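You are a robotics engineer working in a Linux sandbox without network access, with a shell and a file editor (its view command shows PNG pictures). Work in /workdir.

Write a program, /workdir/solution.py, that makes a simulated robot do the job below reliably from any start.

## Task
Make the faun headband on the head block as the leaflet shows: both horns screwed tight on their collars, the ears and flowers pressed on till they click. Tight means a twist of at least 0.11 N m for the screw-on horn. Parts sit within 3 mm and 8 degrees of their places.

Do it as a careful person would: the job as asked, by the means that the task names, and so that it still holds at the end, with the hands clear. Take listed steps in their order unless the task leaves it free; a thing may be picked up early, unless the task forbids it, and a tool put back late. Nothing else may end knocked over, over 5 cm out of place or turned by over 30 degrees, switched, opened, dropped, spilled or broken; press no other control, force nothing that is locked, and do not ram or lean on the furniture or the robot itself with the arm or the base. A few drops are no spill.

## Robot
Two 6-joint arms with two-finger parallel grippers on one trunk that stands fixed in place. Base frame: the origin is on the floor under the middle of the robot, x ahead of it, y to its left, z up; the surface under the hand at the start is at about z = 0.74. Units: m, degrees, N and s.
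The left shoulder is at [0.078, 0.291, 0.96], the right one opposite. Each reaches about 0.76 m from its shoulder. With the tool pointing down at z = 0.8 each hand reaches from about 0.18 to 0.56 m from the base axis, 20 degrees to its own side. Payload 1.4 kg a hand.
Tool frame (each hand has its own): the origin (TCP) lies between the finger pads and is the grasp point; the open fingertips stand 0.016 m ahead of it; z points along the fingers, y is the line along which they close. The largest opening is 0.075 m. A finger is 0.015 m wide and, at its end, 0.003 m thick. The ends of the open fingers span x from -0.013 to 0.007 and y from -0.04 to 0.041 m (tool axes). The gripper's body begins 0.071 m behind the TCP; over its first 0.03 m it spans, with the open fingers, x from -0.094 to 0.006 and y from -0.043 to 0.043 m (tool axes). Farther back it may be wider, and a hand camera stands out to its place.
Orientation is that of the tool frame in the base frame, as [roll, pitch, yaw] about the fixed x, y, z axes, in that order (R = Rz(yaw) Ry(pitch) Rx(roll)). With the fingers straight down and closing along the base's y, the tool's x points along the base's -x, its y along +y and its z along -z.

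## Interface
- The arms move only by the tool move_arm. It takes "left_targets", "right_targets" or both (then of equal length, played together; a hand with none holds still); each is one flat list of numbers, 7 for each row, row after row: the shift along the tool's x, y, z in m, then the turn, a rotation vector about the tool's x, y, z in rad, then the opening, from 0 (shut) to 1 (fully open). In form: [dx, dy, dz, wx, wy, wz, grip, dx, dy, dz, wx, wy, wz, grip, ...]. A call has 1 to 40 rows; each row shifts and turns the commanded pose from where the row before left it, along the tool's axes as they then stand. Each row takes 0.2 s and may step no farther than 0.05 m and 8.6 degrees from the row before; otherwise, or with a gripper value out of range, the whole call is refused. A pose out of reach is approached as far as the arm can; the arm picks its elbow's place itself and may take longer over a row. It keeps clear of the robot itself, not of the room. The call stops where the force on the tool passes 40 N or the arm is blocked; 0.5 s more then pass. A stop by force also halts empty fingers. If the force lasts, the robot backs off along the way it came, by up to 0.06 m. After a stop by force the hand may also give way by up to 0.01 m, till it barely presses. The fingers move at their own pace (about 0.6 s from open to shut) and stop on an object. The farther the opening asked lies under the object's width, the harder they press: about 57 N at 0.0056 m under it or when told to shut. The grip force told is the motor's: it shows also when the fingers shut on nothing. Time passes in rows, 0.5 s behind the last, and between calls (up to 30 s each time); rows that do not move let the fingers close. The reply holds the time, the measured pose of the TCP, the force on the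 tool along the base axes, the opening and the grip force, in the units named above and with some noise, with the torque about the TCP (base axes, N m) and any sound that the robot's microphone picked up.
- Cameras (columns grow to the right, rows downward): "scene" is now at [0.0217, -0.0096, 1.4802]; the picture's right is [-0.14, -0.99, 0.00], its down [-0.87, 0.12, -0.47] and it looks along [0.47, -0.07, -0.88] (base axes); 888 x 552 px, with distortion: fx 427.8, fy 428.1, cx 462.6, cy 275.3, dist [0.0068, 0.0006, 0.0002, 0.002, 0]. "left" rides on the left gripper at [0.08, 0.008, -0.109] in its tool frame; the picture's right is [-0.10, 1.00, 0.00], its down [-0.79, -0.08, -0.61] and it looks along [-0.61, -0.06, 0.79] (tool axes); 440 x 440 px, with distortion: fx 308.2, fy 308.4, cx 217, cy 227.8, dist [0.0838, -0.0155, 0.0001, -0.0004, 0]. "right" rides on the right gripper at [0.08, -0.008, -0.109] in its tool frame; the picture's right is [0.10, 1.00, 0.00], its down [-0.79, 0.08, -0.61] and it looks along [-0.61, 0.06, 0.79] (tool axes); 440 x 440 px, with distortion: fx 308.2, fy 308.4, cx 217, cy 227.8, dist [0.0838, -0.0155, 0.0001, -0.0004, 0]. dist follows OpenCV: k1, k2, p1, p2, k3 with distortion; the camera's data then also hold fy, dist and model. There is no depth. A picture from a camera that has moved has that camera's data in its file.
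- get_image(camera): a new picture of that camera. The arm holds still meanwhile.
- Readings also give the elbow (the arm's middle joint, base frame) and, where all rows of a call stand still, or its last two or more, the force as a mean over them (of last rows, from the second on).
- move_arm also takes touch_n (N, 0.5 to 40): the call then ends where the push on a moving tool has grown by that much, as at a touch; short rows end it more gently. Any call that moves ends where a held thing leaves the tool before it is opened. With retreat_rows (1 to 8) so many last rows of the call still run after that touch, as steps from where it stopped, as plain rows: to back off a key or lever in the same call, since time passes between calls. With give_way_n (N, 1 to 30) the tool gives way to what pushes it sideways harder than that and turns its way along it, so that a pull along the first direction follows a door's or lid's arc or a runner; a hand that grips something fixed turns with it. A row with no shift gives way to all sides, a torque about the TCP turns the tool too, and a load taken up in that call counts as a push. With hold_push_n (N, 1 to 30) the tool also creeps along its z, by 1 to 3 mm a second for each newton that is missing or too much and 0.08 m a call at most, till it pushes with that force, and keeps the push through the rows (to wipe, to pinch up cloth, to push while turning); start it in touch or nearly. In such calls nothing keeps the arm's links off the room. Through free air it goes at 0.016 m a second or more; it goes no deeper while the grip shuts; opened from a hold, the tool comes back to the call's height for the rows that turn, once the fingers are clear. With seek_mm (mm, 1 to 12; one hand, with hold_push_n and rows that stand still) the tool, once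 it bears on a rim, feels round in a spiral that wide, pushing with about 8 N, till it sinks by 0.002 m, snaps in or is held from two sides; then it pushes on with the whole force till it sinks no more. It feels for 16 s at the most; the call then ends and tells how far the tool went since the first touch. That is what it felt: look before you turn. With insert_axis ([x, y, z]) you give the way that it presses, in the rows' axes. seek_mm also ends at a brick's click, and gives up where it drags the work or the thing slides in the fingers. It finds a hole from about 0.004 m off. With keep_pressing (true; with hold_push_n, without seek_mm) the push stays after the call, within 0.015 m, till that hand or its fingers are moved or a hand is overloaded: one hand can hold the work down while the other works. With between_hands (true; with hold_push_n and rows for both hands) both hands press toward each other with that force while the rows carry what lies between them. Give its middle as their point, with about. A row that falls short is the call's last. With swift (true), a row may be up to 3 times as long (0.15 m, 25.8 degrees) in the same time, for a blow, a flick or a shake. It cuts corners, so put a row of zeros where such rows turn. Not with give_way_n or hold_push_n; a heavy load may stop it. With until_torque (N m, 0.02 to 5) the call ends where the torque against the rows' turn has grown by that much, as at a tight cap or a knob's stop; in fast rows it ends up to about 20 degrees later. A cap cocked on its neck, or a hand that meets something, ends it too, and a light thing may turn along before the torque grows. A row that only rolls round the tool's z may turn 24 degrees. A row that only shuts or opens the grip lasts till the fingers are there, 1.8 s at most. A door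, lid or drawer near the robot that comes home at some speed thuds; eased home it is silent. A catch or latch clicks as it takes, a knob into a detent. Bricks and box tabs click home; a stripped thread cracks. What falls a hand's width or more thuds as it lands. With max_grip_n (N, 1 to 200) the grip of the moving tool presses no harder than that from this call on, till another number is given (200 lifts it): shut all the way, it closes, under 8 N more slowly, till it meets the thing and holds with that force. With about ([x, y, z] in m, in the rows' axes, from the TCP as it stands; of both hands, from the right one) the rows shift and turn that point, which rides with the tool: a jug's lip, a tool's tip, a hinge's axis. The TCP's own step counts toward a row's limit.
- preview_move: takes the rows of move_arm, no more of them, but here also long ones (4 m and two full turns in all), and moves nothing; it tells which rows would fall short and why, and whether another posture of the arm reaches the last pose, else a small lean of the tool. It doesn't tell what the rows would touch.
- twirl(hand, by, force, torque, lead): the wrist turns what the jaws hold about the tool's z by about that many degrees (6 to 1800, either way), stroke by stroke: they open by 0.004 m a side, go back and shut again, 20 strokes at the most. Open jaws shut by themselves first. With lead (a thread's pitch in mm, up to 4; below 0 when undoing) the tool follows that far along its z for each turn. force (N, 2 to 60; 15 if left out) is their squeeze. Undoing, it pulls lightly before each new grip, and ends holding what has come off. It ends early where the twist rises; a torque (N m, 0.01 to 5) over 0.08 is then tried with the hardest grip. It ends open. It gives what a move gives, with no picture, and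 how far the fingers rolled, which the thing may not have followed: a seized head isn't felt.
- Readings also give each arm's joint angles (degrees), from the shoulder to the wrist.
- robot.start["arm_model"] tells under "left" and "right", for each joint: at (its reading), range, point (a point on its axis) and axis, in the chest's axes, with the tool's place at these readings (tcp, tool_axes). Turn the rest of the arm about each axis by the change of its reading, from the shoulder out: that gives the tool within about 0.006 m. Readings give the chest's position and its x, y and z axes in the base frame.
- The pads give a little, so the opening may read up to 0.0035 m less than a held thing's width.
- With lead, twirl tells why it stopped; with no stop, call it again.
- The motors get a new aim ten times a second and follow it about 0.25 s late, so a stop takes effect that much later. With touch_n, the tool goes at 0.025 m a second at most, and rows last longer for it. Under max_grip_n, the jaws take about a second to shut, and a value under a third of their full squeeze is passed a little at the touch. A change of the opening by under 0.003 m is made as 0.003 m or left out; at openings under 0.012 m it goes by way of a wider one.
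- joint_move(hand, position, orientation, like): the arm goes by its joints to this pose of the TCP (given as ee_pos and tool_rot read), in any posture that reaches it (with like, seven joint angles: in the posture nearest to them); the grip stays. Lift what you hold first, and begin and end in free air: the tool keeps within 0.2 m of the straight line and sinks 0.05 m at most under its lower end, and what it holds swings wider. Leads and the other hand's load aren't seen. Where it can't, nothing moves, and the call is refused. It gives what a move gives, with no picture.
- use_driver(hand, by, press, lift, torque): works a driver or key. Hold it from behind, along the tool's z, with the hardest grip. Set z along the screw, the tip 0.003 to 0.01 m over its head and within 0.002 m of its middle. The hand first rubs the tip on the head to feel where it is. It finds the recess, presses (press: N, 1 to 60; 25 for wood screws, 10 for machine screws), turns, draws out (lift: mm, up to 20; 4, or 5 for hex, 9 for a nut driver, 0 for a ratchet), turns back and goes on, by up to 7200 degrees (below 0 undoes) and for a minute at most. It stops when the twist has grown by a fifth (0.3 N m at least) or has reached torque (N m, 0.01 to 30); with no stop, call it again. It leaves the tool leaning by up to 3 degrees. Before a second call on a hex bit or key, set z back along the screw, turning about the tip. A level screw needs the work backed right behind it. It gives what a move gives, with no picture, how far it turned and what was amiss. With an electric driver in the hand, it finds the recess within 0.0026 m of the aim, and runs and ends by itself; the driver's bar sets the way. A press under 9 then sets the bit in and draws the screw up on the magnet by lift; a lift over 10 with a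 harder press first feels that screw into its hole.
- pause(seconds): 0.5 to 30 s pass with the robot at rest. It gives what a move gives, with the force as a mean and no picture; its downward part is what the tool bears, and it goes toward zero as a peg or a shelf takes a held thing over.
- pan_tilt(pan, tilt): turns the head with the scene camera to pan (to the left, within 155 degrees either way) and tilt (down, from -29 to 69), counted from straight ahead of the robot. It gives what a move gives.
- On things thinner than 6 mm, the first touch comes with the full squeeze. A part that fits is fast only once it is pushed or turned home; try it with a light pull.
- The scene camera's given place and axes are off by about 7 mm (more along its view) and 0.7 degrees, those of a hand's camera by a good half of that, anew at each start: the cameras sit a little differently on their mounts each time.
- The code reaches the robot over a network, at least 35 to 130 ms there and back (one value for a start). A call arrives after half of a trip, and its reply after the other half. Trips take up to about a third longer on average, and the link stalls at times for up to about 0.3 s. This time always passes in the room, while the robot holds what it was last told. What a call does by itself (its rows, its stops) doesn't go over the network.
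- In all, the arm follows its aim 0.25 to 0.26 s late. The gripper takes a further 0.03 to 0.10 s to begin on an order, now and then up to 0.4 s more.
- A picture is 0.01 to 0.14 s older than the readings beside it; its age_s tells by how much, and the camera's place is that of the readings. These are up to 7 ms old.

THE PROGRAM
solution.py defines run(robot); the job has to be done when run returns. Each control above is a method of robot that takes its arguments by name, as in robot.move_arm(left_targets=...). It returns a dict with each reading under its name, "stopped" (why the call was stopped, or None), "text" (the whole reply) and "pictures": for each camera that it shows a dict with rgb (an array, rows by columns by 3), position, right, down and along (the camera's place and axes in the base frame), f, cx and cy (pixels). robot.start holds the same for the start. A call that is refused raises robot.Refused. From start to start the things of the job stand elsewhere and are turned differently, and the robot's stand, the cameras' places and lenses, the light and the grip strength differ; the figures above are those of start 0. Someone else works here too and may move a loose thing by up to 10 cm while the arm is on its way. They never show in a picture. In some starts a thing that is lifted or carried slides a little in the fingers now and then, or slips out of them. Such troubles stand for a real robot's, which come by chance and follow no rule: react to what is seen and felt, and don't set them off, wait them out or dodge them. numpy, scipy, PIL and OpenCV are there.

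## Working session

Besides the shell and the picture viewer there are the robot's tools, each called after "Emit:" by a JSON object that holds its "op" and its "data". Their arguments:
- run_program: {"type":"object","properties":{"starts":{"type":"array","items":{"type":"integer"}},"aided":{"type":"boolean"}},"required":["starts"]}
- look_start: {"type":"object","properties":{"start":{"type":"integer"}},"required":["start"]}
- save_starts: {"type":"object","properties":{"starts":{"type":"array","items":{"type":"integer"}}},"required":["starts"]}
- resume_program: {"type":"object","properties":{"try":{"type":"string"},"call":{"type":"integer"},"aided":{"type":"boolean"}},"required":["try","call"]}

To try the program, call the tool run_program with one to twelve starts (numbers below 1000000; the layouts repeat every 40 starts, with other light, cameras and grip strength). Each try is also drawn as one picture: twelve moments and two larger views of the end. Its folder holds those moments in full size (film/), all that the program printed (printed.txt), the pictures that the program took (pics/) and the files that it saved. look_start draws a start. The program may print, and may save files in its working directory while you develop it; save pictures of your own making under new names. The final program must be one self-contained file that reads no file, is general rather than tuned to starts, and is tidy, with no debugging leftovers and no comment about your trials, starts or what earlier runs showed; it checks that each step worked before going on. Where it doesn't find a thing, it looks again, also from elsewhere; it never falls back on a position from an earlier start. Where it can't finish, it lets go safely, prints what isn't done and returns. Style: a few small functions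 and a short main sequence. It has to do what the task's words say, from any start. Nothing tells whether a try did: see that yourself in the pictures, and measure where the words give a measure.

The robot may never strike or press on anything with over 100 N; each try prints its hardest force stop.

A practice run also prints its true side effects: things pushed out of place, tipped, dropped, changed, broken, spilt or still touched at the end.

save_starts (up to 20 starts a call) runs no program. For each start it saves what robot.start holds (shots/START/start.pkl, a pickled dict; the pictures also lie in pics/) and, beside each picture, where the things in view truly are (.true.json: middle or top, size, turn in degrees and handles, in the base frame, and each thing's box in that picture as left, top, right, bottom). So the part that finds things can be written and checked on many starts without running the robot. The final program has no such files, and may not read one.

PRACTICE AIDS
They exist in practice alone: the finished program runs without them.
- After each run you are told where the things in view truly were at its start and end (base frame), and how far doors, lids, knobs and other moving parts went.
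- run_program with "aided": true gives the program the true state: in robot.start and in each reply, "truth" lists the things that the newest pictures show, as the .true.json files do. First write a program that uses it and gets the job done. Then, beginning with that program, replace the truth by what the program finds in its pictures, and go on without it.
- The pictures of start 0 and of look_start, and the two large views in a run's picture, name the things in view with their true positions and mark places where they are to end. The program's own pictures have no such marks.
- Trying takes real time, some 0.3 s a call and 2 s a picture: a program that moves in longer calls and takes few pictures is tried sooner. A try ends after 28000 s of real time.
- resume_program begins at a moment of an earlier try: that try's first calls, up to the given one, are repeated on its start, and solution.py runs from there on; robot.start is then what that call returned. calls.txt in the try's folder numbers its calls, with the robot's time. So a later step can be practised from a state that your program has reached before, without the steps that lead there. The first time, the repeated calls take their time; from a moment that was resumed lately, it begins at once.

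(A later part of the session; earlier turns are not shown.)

```bash
cd /workdir && cat src/10_bench.py src/11_plan.py
```

```text
# ---------------------------------------------------------------- looking and getting about

GAZES = np.array([downward(yaw, tilt, roll) for yaw in range(-120, 121, 15) for tilt in range(-30, 61, 15)
                  for roll in (-35, 0, 35)])


class Bench:
    """Both arms, the cameras and all that is known of the things in front of them."""

    def __init__(self, robot):
        self.robot, self.belief = robot, Belief()
        self.arms = [Arm(robot, self.belief, side) for side in ('left', 'right')]
        self.arms[0].other, self.arms[1].other = self.arms[::-1]
        self.scene = Camera(self.belief, None, np.eye(4), spread(0.6, 7), 'scene')
        self.board = Frame(self.belief, None, shift((430, 0, 749)), spread(0, 0), BOARD)
        self.head = Frame(self.belief, self.board, np.eye(4), spread((0.05, 0.05, 0.3), (0.3, 0.3, 0.1)), HEAD)
        self.leaflet = Frame(self.belief, self.board, shift(500 * X), spread(0, 0), LEAFLET)
        self.parts = kit(self.head)
        self.band = self.parts[0]

    def solids(self, *without):
        things = [self.board, self.head, self.leaflet, *self.arms, *(part for part in self.parts if part.found)]
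        links = [link for arm in self.arms if arm not in without for link in arm.links(arm.q)]
        fixed = [(STAND, np.eye(4)), (NEIGHBOURS, self.board.pose)]
        return [(thing.shape, thing.pose) for thing in things if thing not in without] + links + fixed

    def space(self, *without):
        return Space(self.board.pose, self.solids(*without))

    def held(self, arm):
        return next((part for part in self.parts if part.parent is arm), None)

    def idle(self):
        return [arm for arm in self.arms if not self.held(arm)]

    def go(self, arm, target, opening=None):
        """Takes the tool to a pose by a clear way, with the other arm parked if it is in the way."""
        if not arm.aim_known:
            arm.take_aim()
        part = self.held(arm)
        carried = apply(part.state, part.shape.skin[::len(part.shape.skin) // 150 + 1]) if part else np.zeros((0, 3))
        goal = posture(arm.base, target)
        crowded = Space(self.board.pose @ shift(-500 * Z), arm.other.solids([arm.other.q]))
        if arm.other in self.idle() and crowded.clearance(arm, np.linspace(arm.q, goal, 8)[1:], arm.opening, carried, 15).min() < 15:
            self.park(arm.other)
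        space = self.space(arm, part)
        if opening is not None and space.clearance(arm, arm.q[None], opening)[0] > 5:
            arm.fingers(opening)
        arm.follow(space.route(arm, goal, carried), 0.7 if part else 1.0)
        if opening is not None:
            arm.fingers(opening)

    def park(self, arm):
        goal = np.radians([55 * arm.sign, 0, 90, 75, 0, 0])
        if abs(goal - arm.q).max() > 0.1:
            arm.follow(self.space(arm).route(arm, goal, np.zeros((0, 3))))

    def picture(self, camera):
        return self.robot.get_image(camera=camera.name)['pictures'][camera.name]

    def look(self, camera):
        return self.study(View(self.picture(camera), camera))

    def look_with_both(self):
        return [self.look(arm.camera) for arm in self.arms]

    def study(self, view):
        """Fits all that a picture shows. The view's `shares` tell how well each thing was met."""
        view.balance(self.solids())
        near = [part for part in self.parts if part.found and (view.camera is self.scene or np.linalg.norm(part.centre - view.eye) < 400)]
        for thing in [self.head, self.board, *sorted(near, key=lambda part: part.parent is self.board)]:
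            if thing.parent is self.board and thing is not self.head:
                thing.loosen(1, 0.3)
                self.bed(thing)
            if thing.shape is HORN and thing.parent is self.band and not thing.fast:
                self.find_turn(view, thing)
            share = view.fit(thing, self.solids(thing), 0.75 if thing.parent in self.arms else 0.5)
            if thing.parent in self.arms and share is not None and share < 0.75:
                thing.slide(1.5)
                share = view.fit(thing, self.solids(thing))
            if share is not None:
                view.shares[thing] = share
        return view

    def find_turn(self, view, horn):
        """Finds how a horn that is not yet tight is turned on its stud."""
        axis, others = self.band.pose @ horn.seat @ shift(horn.offset[2, 3] * Z), self.solids(horn)
        T = max((axis @ turn(Z, yaw) for yaw in range(0, 360, 8)), key=lambda T: view.support(HORN, T, others))
        if view.support(HORN, T, others) > max(view.support(HORN, horn.pose, others) + 0.02, 0.2):
            horn.put(self.band, T, (0.5, 0.5, 6), (0.3, 0.3, 0.8))

    def jostle(self):
        """Allows for the head block having given way to a touch, and the band within the play of its rests."""
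        self.head.loosen((0.03, 0.03, 0.4), (0.3, 0.3, 0.02), np.zeros(3))
        if self.band.parent is self.head:
            self.band.loosen((0.4, 1.5, 0.5), (0.4, 0.4, 0.3), np.zeros(3))
            for k, play in ((0, 0.015), (2, 0.01), (3, 0.7), (4, 1.5), (5, 0.8)):
                self.belief.measure(self.band.slope_from(self.head)[k], -to_twist(self.band.offset)[k], play)

    def bed(self, part):
        """Uses the fact that a part lying about touches the board or the table."""
        points = apply(part.state, part.shape.skin)
        heights = points[:, 2] + BOARD_THICK * (abs(points[:, :2]) > BOARD_HALF).any(1)
        k, up = heights.argmin(), part.state[2, :3]
        slope = np.r_[np.cross(part.shape.skin[k], up), up] @ part.slope_from(self.board)
        if abs(heights[k]) < 3:
            self.belief.measure(slope, -heights[k], 0.6)

    def viewpoint(self, arm, target, known=(), distance=(190, 240, 300, 370, 450), subject=None, avoid=()):
        """The cheapest tool pose with a free sight of a point, from another side than the `known` eyes."""
        tools = np.concatenate([shift(target) @ GAZES @ shift(-apply(arm.camera.state, (0, -0.2 * far, far))) for far in distance])
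        q = posture(arm.base, tools)
        tools, q = tools[arm.slack(q) > 8], q[arm.slack(q) > 8]
        rays = apply(tools, arm.camera.state[:3, 3]) - target
        cost = np.linalg.norm(rays, axis=1) / 40 + np.linalg.norm(q - arm.q, axis=1)
        cost -= 6 * unit(rays)[:, 2] * (target[2] < self.board.pose[2, 3] + 50)
        for eye in known:
            cost += 10 * (unit(rays) @ unit(eye - target)) ** 4
        space, solids = Space(self.board.pose, [*self.solids(*self.idle()), *avoid]), self.solids(*self.idle(), subject)
        for k in np.argsort(cost):
            eye, sight = target + rays[k], np.r_[np.eye(3), -np.eye(3)] * 6 - rays[k]
            if space.clearance(arm, q[k:k + 1], FULL_OPENING, enough=25)[0] >= 25:
                first = np.min([shape.hit(apply(inverse(T), eye), sight @ T[:3, :3])[0] for shape, T in solids], axis=0)
                if (first > 0.93).sum() >= 5:
                    return cost[k], tools[k]
        return NEVER, None

    def peer(self, target, known=(), arms=None, **options):
        """Looks at a point with the hand that suits best, or with the head if no hand has a free sight."""
        choices = [(*self.viewpoint(arm, target, known, **options), arm) for arm in arms or self.idle()]
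        cost, tool, arm = min(choices, key=lambda choice: choice[0])
        if cost == NEVER:
            return self.look(self.scene)
        if arm.other in self.idle():
            self.park(arm.other)
        self.go(arm, tool, FULL_OPENING)
        return self.look(arm.camera)

    def find_board(self):
        """Finds the head block, and with it the board, in the head camera's picture."""
        for tilt in (56, 48, 64):
            self.robot.pan_tilt(pan=0, tilt=tilt)
            picture = self.picture(self.scene)
            self.scene.state = camera_pose(picture)
            view, height, shifts = View(picture, self.scene), TABLE + BOARD_THICK + 90, lattice((60, 60, 0), 3)
            ahead, finds = (abs(view.plane(height)[..., :2] - (450, 0)) < 300).all(-1), []
            for pixel in view.blobs(['head'], ahead, 50, 4):
                at = view.at_height(pixel, height) - 90 * Z
                scores = view.match(HEAD, [shift(at)], shifts, np.zeros_like(ahead))[0]
                finds.append(Find(scores.max(), None, shift(at + shifts[scores.argmax()])))
            for find in best(finds, 4):
                self.board.put(None, find.pose, (0.1, 0.1, 1.5), (8, 8, 2))
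                view.balance(self.solids())
                if all((view.fit(thing, self.solids(thing)) or 0) >= 0.5 for thing in (self.head, self.board)):
                    return view
        raise Trouble('the head block is not in sight')

    def find_leaflet(self, view):
        """Finds the leaflet behind the board. If it is not made out, it counts as standing right at the board's edge."""
        def fit_from(at, least=NEVER):
            self.leaflet.put(self.board, self.board.pose @ shift(at) @ turn(Y, 27), (0.1, 1, 2.5), (8, 8, 0.5))
            return view.fit(self.leaflet, self.solids(self.leaflet), least) or 0
        if fit_from(max(lattice((30, 60, 0), 15) + (200, 0, -BOARD_THICK), key=fit_from), 0.5) < 0.5:
            fit_from((165, 0, -BOARD_THICK))

    def find_parts(self, view):
        """Searches a picture for the parts whose places are not known: first the band, which may hide others."""
        for parts in ([self.band], self.parts):
            views, finds = [view.keep(self.solids())], []
            for kind in dict.fromkeys(part.kind for part in parts if not part.found):
                rough = [best(guesses(views, kind, at, 0.7 * kind.shape.radius + 5), 2) for at in leads(views[0], self.board.pose, kind)]
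                finds += [refine(views, self.board.pose, find) for find in best(sum(rough, []), 8)]
            self.adopt([find._replace(score=find.score - 0.2 * find.kind.blunders_near(find.pose)) for find in finds])

    def adopt(self, finds):
        """Gives the best finds to the parts that are missing, one to a place. Twins get the seats on their sides."""
        for score, kind, T in best(finds, len(finds)):
            part = next((part for part in self.parts if part.kind is kind and not part.found), None)
            rivals = [other for other in self.parts if other.found and other.overlaps(kind.shape, T)]
            if part and score > max([CONVINCING, *(other.found for other in rivals)]):
                for other in rivals:
                    other.found = 0
                part.put(self.board, T, 3, 2.5)
                part.found = score
        for a, b in itertools.combinations([part for part in self.parts if part.found and part.parent is self.board], 2):
            if a.kind is b.kind and (a.centre - b.centre)[1] * a.seat[1, 3] < 0:
                a.seat, b.seat = b.seat, a.seat

    def inspect(self, part):
        """Finds out from two sides where a loose part lies, and whether it is not rather one that looks alike."""
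        at, views = part.centre, []
        for _ in range(2):
            views.append(self.peer(at, [view.eye for view in views], subject=part).keep(self.solids(part)))
        kinds = dict.fromkeys(other.kind for other in self.parts if not other.done and other.kind.resembles(part.kind))
        rough = [find for kind in kinds for find in guesses(views, kind, ground(self.board.pose, at), 15 + kind.shape.radius / 5)]
        find, = best([refine(views, self.board.pose, find) for find in [Find(0, part.kind, part.pose), *rough]], 1)
        part.found = 0
        self.adopt([find])
        if not part.found:
            part.kind.blunders.append(at)
            raise Trouble('it is not where it was')

    def search(self, part):
        """Looks for a part with the head, then with the hands, behind the head block first."""
        for arm in self.arms:
            self.park(arm)
        view = self.look(self.scene)
        for other in self.parts:
            if other.parent is self.board and view.denies(other):
                other.found = 0
        self.find_parts(view)
        for x, y in ((130, 0), (60, 130), (60, -130), (-150, 0), (100, 330), (100, -330), (-120, 300), (-120, -300)):
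            if not part.found:
                self.find_parts(self.peer(apply(self.board.pose, (x, y, 15)), distance=(300, 370)))
        if not part.found:
            raise Trouble('it is nowhere to be seen')

    def calibrate(self, arm):
        """Learns where the camera sits on the hand, then how far the joints are off, from views of the board."""
        for opening in (15, FULL_OPENING):
            arm.fingers(opening)
            View(self.picture(arm.camera), arm.camera).fit(arm, [])
        eyes = []
        for x, y, distance in ((0, 0, 400), (0, 60, 360), (0, 0, 300), (-60, 300, 300), (60, 220, 300), (0, 40, 260), (0, 0, 260)):
            target = apply(self.board.pose, (x, y * arm.sign, 170 if y < 100 else 30))
            eyes.append(self.peer(target, eyes[-2:], [arm], distance=[distance]).eye)
        self.park(arm)

    def survey(self):
        for arm in self.arms:
            arm.take_aim()
            arm.follow([np.r_[arm.q[0], np.radians([0, 90, 75]), arm.q[4:]]])
            self.park(arm)
        view = self.find_board()
        self.find_leaflet(view)
        self.find_parts(view)
        for arm in self.arms:
            self.calibrate(arm)


# ---------------------------------------------------------------- choosing grasps

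Leg = namedtuple('Leg', 'arm grasp end where')


def apart(tools, tool):
    """How far the hand has to move between tool poses."""
    corners = box((-60, -40, -60), (20, 40, 0))
    return np.linalg.norm(apply(tools, corners) - apply(tool, corners), axis=-1).mean(-1)


class Planner:
    """Finds the cheapest chain of grasps that takes a part to its seat, by way of the table or the other hand."""

    def __init__(self, bench, part, grasps=None):
        self.bench, self.part, self.grasps = bench, part, grasps or part.kind.grasps
        self.space = bench.space(part, *bench.arms)

    def costs(self, T, rise=LIFT, extra=0.0, space=None):
        """For each arm and grasp, the cost of taking or leaving the part at a pose."""
        tools = T @ self.grasps.tools
        costs = np.zeros((2, 1)) + self.grasps.risks + extra
        for mishap in self.part.mishaps:
            costs += (6 - apart(tools, mishap) / 15).clip(0)
        for arm, cost in zip(self.bench.arms, costs):
            slack, gaps = np.full(len(cost), 90.0), np.full(len(cost), 7.0)
            stops = [(np.eye(4), shift(-back * Z)) for back in (0, 12, BACK)] + [(shift(rise * Z), np.eye(4))]
            for up, back in stops:
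                left = np.flatnonzero(cost < NEVER)
                q = posture(arm.base, up @ tools[left] @ back)
                slack[left] = np.minimum(slack[left], arm.slack(q))
                q, left = q[slack[left] > 2], left[slack[left] > 2]
                clear = (space or self.space).clearance(arm, q, self.grasps.widths[left] + SPARE, enough=7, skim=5)
                gaps[left] = np.minimum(gaps[left], clear)
                cost[(gaps < 0.3) | (slack <= 2)] = NEVER
            cost += 8 / (gaps.clip(0) + 0.7) + 150 / slack.clip(2) ** 2
        return costs

    def seats(self):
        """The poses in which the part may be set on, and their costs. A horn needs room for its first turn."""
        part = self.part
        seats = [part.seat @ turn(Z, yaw) for yaw in (range(0, 360, 15) if part.kind.turns or part.shape is HORN else [0])]
        costs = np.array([self.costs(part.host.pose @ seat, part.stem + 15, self.grasps.fitting) for seat in seats])
        if part.shape is HORN:
            costs = np.maximum.reduce([np.roll(costs, k, 0) for k in range(3)])
            costs[1:] += 60
        return seats, costs

    def spots(self):
        """Two free points of the board on either side."""
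        for side in (1, -1):
            spots = apply(self.bench.board.pose, [(x, y * side, 0) for x in range(-100, 41, 20) for y in range(140, 381, 20)])
            free = self.space.tree.query(spots)[0].clip(None, min(self.part.shape.radius, 70) + 15)
            inward = np.linalg.norm(spots[:, :2] - (370, 150 * side), axis=1)
            for _ in range(2):
                spot = spots[(free - inward / 15).argmax()]
                free[np.linalg.norm(spots - spot, axis=1) < 70] = 0
                yield spot

    def rests(self):
        """Poses in which the part may be set down and stays as it is set."""
        part = self.part
        downs = [-part.pose[2, :3]] if part.shape is HORN else part.kind.downs[:part.kind.steady]
        for spot, down in itertools.product(self.spots(), downs):
            for T in part.kind.lying(down, spot, 30):
                feet = apply(inverse(self.bench.board.pose) @ T, part.shape.points)
                gap = self.space.tree.query(apply(T, part.shape.skin[::5]), distance_upper_bound=6)[0].min()
                if gap > 6 and (abs(feet[feet[:, 2] < 4, :2]) < BOARD_HALF - 3).all():
                    yield T

    def refuge(self):
        """The lowest pose in which a badly held part can be left on the board."""
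        part, arm = self.part, self.part.parent
        turned = GAZES @ part.state
        centres, lowest = apply(turned, part.shape.centre), apply(turned, part.shape.points)[..., 2].min(1)
        turned[:, :3, 3] -= np.c_[centres[:, :2], lowest]
        places = np.concatenate([shift(spot) @ turned for spot in self.spots()])
        q = posture(arm.base, places @ inverse(part.state))
        free = (arm.slack(q) > 15) & (self.space.clearance(arm, q, arm.opening + SPARE) > 1)
        if not free.any():
            raise Trouble('it cannot be set down')
        return places[free][apply(places[free], part.shape.centre)[:, 2].argmin()]

    def touch(self):
        """The arm and the grasp that suit the part best where it is."""
        costs = self.costs(self.part.pose, 10)
        if costs.min() == NEVER:
            raise Trouble('no hand reaches it')
        a, g = np.unravel_index(costs.argmin(), costs.shape)
        return self.bench.arms[a], self.grasps.tools[g], self.grasps.widths[g]

    def first_grasp(self):
        try:
            arm, g, *_ = self.plan()[0]
        except Trouble:
            if self.part.parent in self.bench.arms:
                raise
            return Planner(self.bench, self.part, self.part.kind.askew).touch()
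        return arm, self.grasps.tools[g], self.grasps.widths[g]

    def meetings(self):
        """Poses in the air, over the board, in which the part may pass from hand to hand."""
        x, y, z = self.bench.board.pose[:3, 3]
        at = np.clip(x, 370, 440), y - np.copysign(130, y), z + 230
        return [pose(R, at - R @ self.part.shape.centre) for R in Rotation.random(250, random_state=0).as_matrix()]

    def regrasps(self, totals, stations):
        """For each station the costs after passing it, and for each grasp the one before."""
        for T, costs, where in stations:
            arrive = totals + costs
            if where == 'table':
                yield arrive.min() + costs + 3, np.broadcast_to(arrive.argmin(), totals.shape), T, where
            for giver, cost in enumerate(arrive if where == 'air' else []):
                held = np.flatnonzero(cost < NEVER)
                if len(held):
                    passed = cost[held, None] + self.part.kind.crowding[held]
                    reached = passed.min(0) + costs + 3
                    reached[giver] = NEVER
                    yield reached, np.tile(held[passed.argmin(0)] + giver * len(cost), (2, 1)), T, where

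    def beginnings(self, keep):
        """The costs of the first grasps: the present one if it is kept, else any new one."""
        part, holds = self.part, np.array([self.part.parent is arm for arm in self.bench.arms])
        if keep:
            grasp = (apart(self.grasps.tools, inverse(part.state)) + abs(self.grasps.widths - part.parent.opening)).argmin()
            self.grasps = self.grasps._replace(tools=self.grasps.tools.copy())
            self.grasps.tools[grasp] = inverse(part.state)
            return np.where(np.outer(holds, np.arange(len(self.grasps.tools)) == grasp), 0, NEVER)
        if holds.any():
            return self.costs(part.pose, 0, np.where(holds, NEVER, 0)[:, None], self.bench.space(part, part.parent.other))
        return self.costs(part.pose)

    def plan(self, keep=False):
        """The legs of the best way."""
        arms, totals, (seats, endings) = self.bench.arms, self.beginnings(keep), self.seats()
        ways, best, stations = np.full(totals.shape, None), (NEVER, []), None
        for count in range(4):
            seat, a, g = np.unravel_index((totals + endings).argmin(), endings.shape)
            if totals[a, g] + endings[seat, a, g] < best[0]:
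                best = totals[a, g] + endings[seat, a, g], [*(ways[a, g] or []), Leg(arms[a], g, seats[seat], 'seat')]
            if best[0] < endings.min() + 10 + 8 * count or count == 3:
                break
            stations = stations or [*[(T, self.costs(T), 'table') for T in self.rests()],
                                    *[(T, self.costs(T, 0), 'air') for T in self.meetings() if self.part.shape is not COLLAR]]
            before = ways.copy()
            for reached, source, T, where in list(self.regrasps(totals, stations)):
                for a, g in np.argwhere(reached < totals):
                    came = np.unravel_index(source[a, g], totals.shape)
                    ways[a, g] = [*(before[came] or []), Leg(arms[came[0]], came[1], T, where)]
                totals = np.minimum(totals, reached)
        if not best[1]:
            raise Trouble('no grasp takes it to its seat')
        return best[1]
```

```bash
cd /workdir && cat src/12_make.py src/13_run.py; echo ------; cat devtail.py; echo -----; cat t4.py; cat mk.sh; cat lib.py; cat ed.py
```

```text
# ---------------------------------------------------------------- handling the parts

TURNING_GRIP, TURNING_GAP = 10, 48


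def yaw_of(T):
    return np.degrees(np.arctan2(T[1, 0], T[0, 0]))


class Maker(Bench):
    def pinch(self, arm, part, tool, width, force):
        self.go(arm, part.pose @ tool @ shift(-BACK * Z), width + SPARE)
        if not self.look(arm.camera).shows(part) and part.parent is self.board:
            raise Trouble('it is not where it was')
        arm.line(part.pose @ tool @ shift(-3 * Z))
        self.look(arm.camera)
        arm.settle(part.pose @ tool, PAD, (1, 1, 0.7), 2, 5)
        arm.fingers(0, force)
        if not max(width - 7, 1) < arm.opening < width + 5:
            self.let_go(arm, width)
            raise Trouble('the fingers missed it')

    def grab(self, part):
        """Takes a part from the table or from the other hand."""
        (arm, tool, width), giver = Planner(self, part).first_grasp(), part.parent
        self.pinch(arm, part, tool, width, part.kind.squeeze)
        part.ride_on(arm)
        part.state = shift(-Y * apply(part.state @ tool, PAD)) @ part.state
        part.loosen(3, 1)
        if giver is arm.other:
            self.let_go(giver)
            arm.line(arm.pose @ shift(-BACK * Z))
            self.park(giver)
        else:
            arm.line(shift(LIFT * Z) @ arm.pose)
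        self.check_hold(arm, part)

    def let_go(self, arm, width=None):
        arm.fingers((width or arm.opening + 1.5) + SPARE)
        arm.line(arm.pose @ shift(-BACK * Z))

    def check_hold(self, arm, part):
        if arm.opening < 1:
            raise Trouble('it slipped out of the fingers')
        part.slide()
        self.look(arm.camera)

    def carry(self, arm, part):
        """Takes a held part to its seat, or to where it is gripped anew."""
        try:
            *_, end, where = Planner(self, part).plan(keep=True)[0]
        except Trouble:
            end, where = Planner(self, part).refuge(), 'table'
        if where == 'seat':
            self.set_on(arm, part, end)
        elif where == 'table':
            self.set_down(arm, part, end)
        else:
            self.go(arm, end @ inverse(part.state))
            self.check_hold(arm, part)
            self.peer(part.centre, [arm.camera.pose[:3, 3]], subject=part)
            self.grab(part)

    def set_down(self, arm, part, place):
        self.go(arm, shift(LIFT * Z) @ place @ inverse(part.state))
        self.check_hold(arm, part)
        arm.line(shift(-Z) @ place @ inverse(part.state), 0.15)
        part.ride_on(self.board)
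        part.loosen(6, 2)
        self.let_go(arm)

    def set_on(self, arm, part, seat):
        arm.heard = ''
        self.lower(arm, part, seat)
        if part.shape is HORN:
            self.first_turn(arm, part)
        elif part.kind.top and part.kind.turns:
            self.press(arm, part, 10 * Z)
        part.fast = arm.clicked
        part.ride_on(part.host)
        self.let_go(arm)
        self.confirm(part)

    def lower(self, arm, part, seat):
        """Lowers the held part onto its pin while the other hand watches."""
        def above(rise):
            return part.host.pose @ shift(rise * Z) @ seat @ inverse(part.state)
        self.go(arm, above(part.stem + 15))
        self.check_hold(arm, part)
        tip = apply(part.host.pose @ seat, CROWN + 25 * Z if part is self.band else part.stem * Z)
        later = arm.solids(posture(arm.base, np.array([above(0), above(0) @ shift(-BACK * Z)])))
        self.peer(tip, [arm.camera.pose[:3, 3]], subject=part, avoid=later)
        for _ in range(4):
            arm.line(above(part.stem + 4), 0.15)
            for _ in range(3):
                self.look_with_both()
                before = arm.q
                if arm.settle(above(part.stem + 2), part.state[:3, 3]) and before is arm.q:
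                    break
            arm.line(above(part.kind.proud - 1), 0.08)
            self.jostle()
            part.loosen(2, 1)
            self.look_with_both()
            if part.on_pin:
                return
        raise Trouble('it does not go onto its pin')

    def press(self, arm, part, point):
        """Pushes harder and harder, toward the band's feet so that it stays upright, till there is a click."""
        at = apply(self.band.offset @ part.seat, point)
        way = self.head.pose[:3, :3] @ unit(at.clip((-8, -70, 0), (8, 70, 0)) - at)
        for force in (14, 22, 30, 34):
            if not arm.clicked:
                arm.push(apply(inverse(arm.pose) @ part.pose, point), force * way)

    def poke(self, part):
        """Presses a part home with the shut fingertips."""
        arm, tool, _ = Planner(self, part, part.kind.unhindered(touches(part.kind.top * Z))).touch()
        arm.heard = ''
        self.go(arm, part.pose @ shift(10 * Z) @ tool @ shift(-15 * Z), 0)
        self.look(arm.camera)
        arm.line(part.pose @ shift(3 * Z) @ tool)
        self.look(arm.camera)
        arm.settle(part.pose @ shift(2 * Z) @ tool, PAD, 1, 3, 5)
        arm.line(part.pose @ shift(-1.5 * Z) @ tool, 0.08)
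        self.press(arm, part, part.kind.top * Z)
        part.fast = arm.clicked
        arm.line(part.pose @ shift(10 * Z) @ tool @ shift(-15 * Z))

    def upright(self, horn):
        """A horn's seat as it is when the band stands straight."""
        return self.head.pose @ self.band.seat @ horn.seat

    def first_turn(self, arm, horn):
        """Starts the thread, so that the horn stays on when the fingers open."""
        self.park(arm.other)
        swings = np.array([turn(horn.pose[:3, 2], -degrees, horn.pose[:3, 3]) @ arm.pose for degrees in range(5, 91, 5)])
        free = np.minimum.accumulate(self.within_reach(arm, swings, self.space(arm, horn), 3))
        if free[0]:
            arm.follow(posture(arm.base, swings[free]), 0.6, -2 * Z)

    def within_reach(self, arm, tools, space, slack):
        """At which tool poses there is room for the hand to open and to draw back."""
        there, back = posture(arm.base, np.array([tools, tools @ shift(-BACK * Z)]))
        gaps = np.minimum(space.clearance(arm, there, TURNING_GAP), space.clearance(arm, back, TURNING_GAP))
        return (arm.slack(there) > slack) & (arm.slack(back) > 0) & (gaps > 3)

    def arc(self, horn):
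        """The arm and the tool poses, in the seat's frame, of the longest swing round a horn."""
        space, arcs = self.space(horn, *self.arms), []
        for arm, tilt in itertools.product(self.arms, (78, 84, 90)):
            tools = np.array([shift(19 * Z) @ downward(yaw, tilt) @ shift(-PAD) for yaw in range(130, -131, -5)])
            free = self.within_reach(arm, self.upright(horn) @ tools, space, 7)
            arcs += [(arm, tools[run[free[run]]]) for run in np.split(np.arange(len(tools)), np.flatnonzero(~free))]
        arm, tools = max(arcs, key=lambda arc: len(arc[1]))
        if len(tools) < 6:
            raise Trouble('there is no room to turn it')
        return arm, tools

    def straddle(self, arm, horn, tool):
        self.go(arm, self.band.pose @ horn.seat @ tool @ shift(-BACK * Z), TURNING_GAP)
        self.look(arm.camera)
        arm.line(self.band.pose @ horn.seat @ tool)
        self.look(arm.camera)

    def screw(self, horn):
        """Turns a horn stroke by stroke, till it is down on its collar and no longer follows the fingers."""
        arm, tools = self.arc(horn)
        stroke = 5 * (len(tools) - 1)
        self.park(arm.other)
        self.straddle(arm, horn, tools[0])
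        for _ in range(int((THREAD + 3) * 360 / stroke)):
            arm.settle(self.band.pose @ horn.seat @ tools[0], PAD, 1.2, 2, 3)
            arm.fingers(0, TURNING_GRIP)
            path = posture(arm.base, self.upright(horn) @ tools)
            with suppress(Trouble):
                arm.follow(path[1:], 0.8, -3 * Z, until_torque=0.2)
            twist = arm.twist
            arm.fingers(TURNING_GAP)
            arm.follow(path[np.linalg.norm(path - arm.q, axis=1).argmin()::-1])
            if self.turn_of(horn, arm.camera, stroke) < 15 and twist > 0.15 and horn.offset[2, 3] < 2:
                horn.fast = True
                break
        arm.line(arm.pose @ shift(-BACK * Z))

    def turn_of(self, horn, camera, most):
        """Sees how far a horn has turned on its stud."""
        view, before = View(self.picture(camera), camera), yaw_of(horn.state)
        poses = [self.band.pose @ horn.seat @ shift(horn.offset[2, 3] * Z) @ turn(Z, before - d) for d in range(0, most + 10, 5)]
        scores = view.match(HORN, poses, lattice((4, 4, 0), 1), view.covered(self.solids(horn), horn.centre))
        horn.put(self.band, poses[scores.max(1).argmax()], (1, 1, 6), 0.5)
        self.jostle()
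        if not self.study(view).shows(horn):
            raise Trouble('it is not on its stud')
        return (before - yaw_of(horn.state) + 90) % 360 - 90

    def confirm(self, part):
        """Looks whether a part sits as it should, now that the hand is off it."""
        part.loosen(2, 1.5)
        self.jostle()
        views = self.look_with_both()
        if not any(view.shows(part) for view in views):
            part.found *= self.peer(part.centre, [view.eye for view in views], subject=part).shows(part)
        part.done = part.found and part.on_pin and (part.fast or not part.kind.proud)

    def straighten(self):
        """Sets the band upright in its rests, by a horn."""
        band = self.band
        for horn in [part for part in self.parts if part.shape is HORN] * 3:
            self.peer(band.centre, [self.peer(band.centre, subject=band).eye], subject=band)
            if np.linalg.norm(apply(band.offset, CROWN) - CROWN) < 2:
                return
            try:
                arm, tool, width = Planner(self, horn).touch()
                self.pinch(arm, horn, tool, width, TURNING_GRIP)
                target = self.upright(horn) @ horn.offset @ tool
                arm.line(target, 0.1)
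                arm.settle(target, PAD, tries=4)
                band.state = band.seat
                band.loosen((0.5, 3, 1), 0.5, np.zeros(3))
                self.let_go(arm)
            except Trouble:
                self.recover()
        raise Trouble('the headband does not stand straight')

    def advance(self, part):
        """Does the next thing that a part needs."""
        if not part.found:
            self.search(part)
        elif part.parent in self.arms:
            self.carry(part.parent, part)
        elif part.on_pin:
            if part.kind.proud and not part.fast:
                (self.screw if part.shape is HORN else self.poke)(part)
            self.confirm(part)
        else:
            self.inspect(part)
            self.grab(part)

    def recover(self):
        """Draws the hands out of tight places and notes what they have lost."""
        for arm in self.arms:
            part = self.held(arm)
            if part and arm.opening < 1:
                part.ride_on(self.board)
                part.found, part = 0, None
            with suppress(Trouble):
                if part:
                    arm.line(shift(LIFT * Z) @ arm.pose)
                elif self.space(arm).clearance(arm, arm.q[None], arm.opening)[0] < 8:
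                    self.let_go(arm)
        self.jostle()

    def fit_on(self, part):
        setbacks = 0
        for _ in range(40):
            if part.done:
                return
            try:
                self.advance(part)
            except Trouble as trouble:
                print(f'{part.name}: {trouble}')
                part.mishaps += [arm.pose for arm in self.arms]
                self.recover()
                setbacks += 1
                if setbacks > 8:
                    break
        raise Trouble(f'the {part.name} could not be fitted')

    def clear_away(self):
        """Sets down what the hands still hold and takes them out of the way."""
        for arm in self.arms:
            with suppress(Trouble):
                if part := self.held(arm):
                    self.set_down(arm, part, Planner(self, part).refuge())
                self.park(arm)


def run(robot):
    maker = Maker(robot)
    try:
        maker.survey()
        for part in maker.parts:
            maker.fit_on(part)
        maker.straighten()
        print('The faun headband is made.')
    except Trouble as trouble:
        print(f'Not finished: {trouble}. Still to fit:', ', '.join(part.name for part in maker.parts if not part.done) or 'nothing')
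    maker.clear_away()
------


# ================================================================ development only
import pickle as _pk, time as _time, os as _os, traceback as _tb, zlib as _zl
np.set_printoptions(precision=2, suppress=True, linewidth=200)
class DEV: t=0; calls=0; pics=0; log=None; rec=None; bench=None; t0=_time.time(); truth=None; out='.'
def say(*a):
    if DEV.log is None: DEV.log=open(DEV.out+'/log.txt','w')
    print(f'[{DEV.t:6.1f} c{DEV.calls}]',*[round(float(x),2) if isinstance(x,(float,np.floating)) else x for x in a],file=DEV.log,flush=True)
def nm(x): return getattr(x,'name','board' if x.shape is BOARD else 'head')
class Spy:
    def __init__(s,robot): s.r=robot; s.start=robot.start; s.Refused=robot.Refused; DEV.rec=open('rec.pkl','wb'); _pk.dump(robot.start,DEV.rec)
    def __getattr__(s,name):
        def f(**kw):
            DEV.calls+=1
            try: r=getattr(s.r,name)(**kw)
            except s.Refused as e: say('REFUSED',name,e); _pk.dump((name,kw,str(e)),DEV.rec); raise
            DEV.t=r.get('t',DEV.t); DEV.last=r if name!='get_image' else getattr(DEV,'last',None); _pk.dump((name,kw,r),DEV.rec); DEV.rec.flush()
            if name=='get_image': DEV.pics+=1; DEV.truth=r.get('truth')
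            else:
                odd=[l for l in r['text'].splitlines() if not l.startswith(('t:','left_','right_','chest','head pan','right joints allow','left joints allow'))]
                if odd or r['stopped']: say('  TEXT',name,r['stopped'],odd)
            return r
        return f
def overlay(b,v,sc=2):
    im=cv2.resize((255*(v.rgb[:,:,::-1]/255)**0.75).astype(np.uint8),None,fx=sc,fy=sc,interpolation=cv2.INTER_CUBIC)
    for t in [b.board,b.head,b.leaflet,*b.arms,*[p for p in b.parts if p.found]]:
        _,uv,n,ln,*_=v.outline(t.shape,t.pose,b.solids(t)); sh=getattr(v,'shares',{}).get(t,1)
        for p,nn,l in zip(uv,n,ln):
            d=nn[::-1]*[1,-1]*min(l,4)/4
            cv2.line(im,tuple(((p-d+.5)*sc*16-8).astype(int)),tuple(((p+d+.5)*sc*16-8).astype(int)),(255,255,0) if sh is None or sh>=.4 else (0,0,255),1,cv2.LINE_AA,4)
    return np.ascontiguousarray(im if v.camera is b.scene else im[::-1,::-1])
def snap(b,v,tag=''):
    cv2.imwrite(f'{DEV.out}/o{DEV.pics:03d}{tag}.jpg',overlay(b,v),[1,85])
def wrap(cls,name,after=None,before=None):
    old=getattr(cls,name)
    def new(s,*a,**k):
        m=before(s,*a,**k) if before else None
        r=old(s,*a,**k)
        if after: after(s,r,m,*a,**k)
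        return r
    setattr(cls,name,new)
def tw(T): t=to_twist(T); return np.r_[np.degrees(t[:3]),t[3:]].round(1)
def _look(s,v,m,*a,**k):
    cam=v.camera
    say(f' pic{DEV.pics}',cam.name,'fix',tw(inverse(m)@inverse(s.board.pose)@(cam.parent or cam).pose),' '.join(f'{nm(t).replace("left ","L").replace("right ","R")}:{x:.2f}' for t,x in v.shares.items() if x is not None)); snap(s,v)
    whole=v.paint(s.solids()); got={}
    for t,x in v.shares.items():
        if (x or 0)>0.65:
            own=v.paint([(t.shape,t.pose)])
            for c in set(t.shape.colours):
                px=(v.tones-cam.tint)[(cv2.erode(np.uint8((own==NUMBER[c])&(whole==own)),np.ones((3,3)))>0)&(v.valid>0)]
                if len(px)>8: got[str(c)]=px[np.random.default_rng(0).integers(len(px),size=40)]
    _pk.dump((cam.name,got),open(DEV.out+'/tones.pkl','ab'))
wrap(Bench,'study',_look,lambda s,v:inverse(s.board.pose)@(v.camera.parent or v.camera).pose)
wrap(Bench,'adopt',lambda s,r,m,fs:say(' adopt',[(p.name,*p.centre.round().tolist(),round(angle(p.pose[:3,2],Z))) for p in m if p.found],'missing',[p.name for p in m if not p.found],'top',max([f.score for f in fs],default=0)),lambda s,fs:[p for p in s.parts if not p.found])
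wrap(Bench,'find_parts',lambda s,r,m,v:snap(s,v,'f'))
def _settle(s,r,m,T,point=(0,0,0),*a,**k): say('  settle',s.name,r,DEV.calls-m,apply(T,point)-apply(s.pose,point),tw(T@inverse(s.pose))[:3])
wrap(Arm,'settle',_settle,lambda *a,**k:DEV.calls)
def save(b,tag):
    fr=b.belief.frames; skip=('belief','robot','shape','kind','other','camera','span','host')
    _pk.dump((b.belief.cov,[{k:(fr.index(v) if k=='parent' and v else v) for k,v in f.__dict__.items() if k not in skip} for f in fr]),open(f'{DEV.out}/ck{DEV.calls}.pkl','wb')); say('CHECKPOINT',tag)
def restore(b,path):
    b.belief.cov,ds=_pk.load(open(path,'rb')); fr=b.belief.frames
    for f,d in zip(fr,ds):
        f.__dict__.update({k:v for k,v in d.items() if k not in('stem',)}); f.parent=None if d['parent'] is None else fr[d['parent']]
    for a in b.arms: a.shape=hand_shape(round(a.opening*4)/4)
NAMES={'headband':'vine headband','collar':'moss collar','horn':'screw-on horn','left ear':'left faun ear','right ear':'right faun ear','pink rose':'pink rose','daisy':'white daisy','sunflower':'yellow sunflower','red rose':'red rose'}
def tname(p): return [v for k,v in NAMES.items() if p.name.endswith(k)][0]
def resumed(robot,run,call):
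    import glob
    d=sorted(glob.glob('/workdir/runs/%s*'%run),key=len)[0]
    class R: pass
    r=R(); r.start=_pk.load(open(d+'/rec.pkl','rb')); r.Refused=robot.Refused
    s=Spy(r); s.r=robot; b=Maker(s); restore(b,f'{d}/ck{call}.pkl'); DEV.calls=call; return b
def off(p): T=p.offset; return np.r_[np.degrees(T[:2,2]),yaw_of(T),T[:3,3]].round(1)
wrap(Arm,'fingers',lambda s,r,m,*a,**k:a[0]==0 and say('  fingers',s.name,a,'->',s.opening,DEV.last[s.name+'_finger_force']))
wrap(Planner,'plan',lambda s,r,m,*a,**k:say('PLAN',s.part.name,' | '.join(f'{l.arm.name} w{s.grasps.widths[l.grasp]} {s.grasps.tools[l.grasp][:3,2]} {l.where}' for l in r),round(yaw_of(r[-1].end))))
def _state(tag): return lambda s,r,m,*a,**k:say(tag,[p for p in a if isinstance(p,Part)][0].name,r,off([p for p in a if isinstance(p,Part)][0]),'band',off(s.band),'head',tw(s.head.state)[2:5])
for _n in('lower','confirm','turn_of','press','poke'): wrap(Maker,_n,_state(_n.upper()))
wrap(Maker,'pinch',None,lambda s,a,p,tool,*x:setattr(DEV,'tool',tool))
wrap(Maker,'grab',lambda s,r,m,p:say('GRABBED',p.name,p.parent.name,tw(DEV.tool@p.state)))
wrap(Planner,'touch',lambda s,r,m:say('TOUCH',s.part.name,r[0].name,r[2],r[1][:3,1:3].T.ravel()))
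wrap(Maker,'survey',lambda s,r,m:save(s,'survey')); wrap(Maker,'fit_on',lambda s,r,m,p:save(s,p.name+' cpu %d'%_time.process_time()))
wrap(Maker,'straighten',lambda s,r,m:say('STRAIGHT',off(s.band),[off(p)[5] for p in s.parts]))
wrap(Maker,'look_with_both',lambda s,r,m:[say('   off',off(p)) for p in s.parts if p.parent in s.arms])
wrap(Arm,'follow',lambda s,r,m,*a,**k:len(a)>2 and say('  twist',s.twist,DEV.last[s.name+'_ft_force']))
def _push(s,*a,**k): DEV.pushing=True; return s.pose
def _pushed(s,r,m,pt,f,*a,**k): DEV.pushing=False; say('  pushed',f,apply(s.pose,pt)-apply(m,pt),tw(s.pose@inverse(m))[:3],s.heard)
wrap(Arm,'push',_pushed,_push); DEV.pushing=False
wrap(Arm,'send',lambda s,r,m,*a,**k:DEV.pushing and say('   force',DEV.last[s.name+'_ft_force']))
_print=print
def print(*a,**k):
    if 'file' in k: return _print(*a,**k)
    say('PRINT',*a,[f.name for f in _tb.extract_tb(__import__('sys').exc_info()[2]) if f.name!='new'][2:]); _print(*a)
-----
_run=run
def run(robot):
    try: _run(Spy(robot))
    except Exception: say(_tb.format_exc()); _print(_tb.format_exc()[-100:])
cd /workdir; cat src/*.py devtail.py $1 > solution.py
import glob,pickle,sys,time,os
exec(''.join(open(f).read() for f in sorted(glob.glob('/workdir/src/*.py')))+open('/workdir/devtail.py').read())
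DEV.out='/workdir/v'
def rundir(r): return sorted(glob.glob('/workdir/runs/%s*'%r),key=len)[0]
def records(r):
    f=open(rundir(r)+'/rec.pkl','rb'); out=[]
    while True:
        try: out.append(pickle.load(f))
        except EOFError: return out
class Replay:
    Refused=RuntimeError
    def __init__(s,r,first=0): s.rec=records(r); s.start=s.rec[0]; s.k=first
    def __getattr__(s,name):
        def f(**kw):
            s.k+=1; n,k,r=s.rec[s.k]; assert n==name,(s.k,n,name); return r
        return f
import glob
def sub(f,a,b):
    f=glob.glob('/workdir/src/%s_*'%f)[0] if f[:2].isdigit() else '/workdir/'+f
    s=open(f).read(); assert s.count(a)==1,(f,s.count(a),a); open(f,'w').write(s.replace(a,b))
def between(f,a,b,new):
    f=glob.glob('/workdir/src/%s_*'%f)[0] if f[:2].isdigit() else '/workdir/'+f
    s=open(f).read(); assert s.count(a)==1,(f,s.count(a),a); i=s.index(a); j=s.index(b,i+1) if b else len(s); open(f,'w').write(s[:i]+new+s[j:])
```

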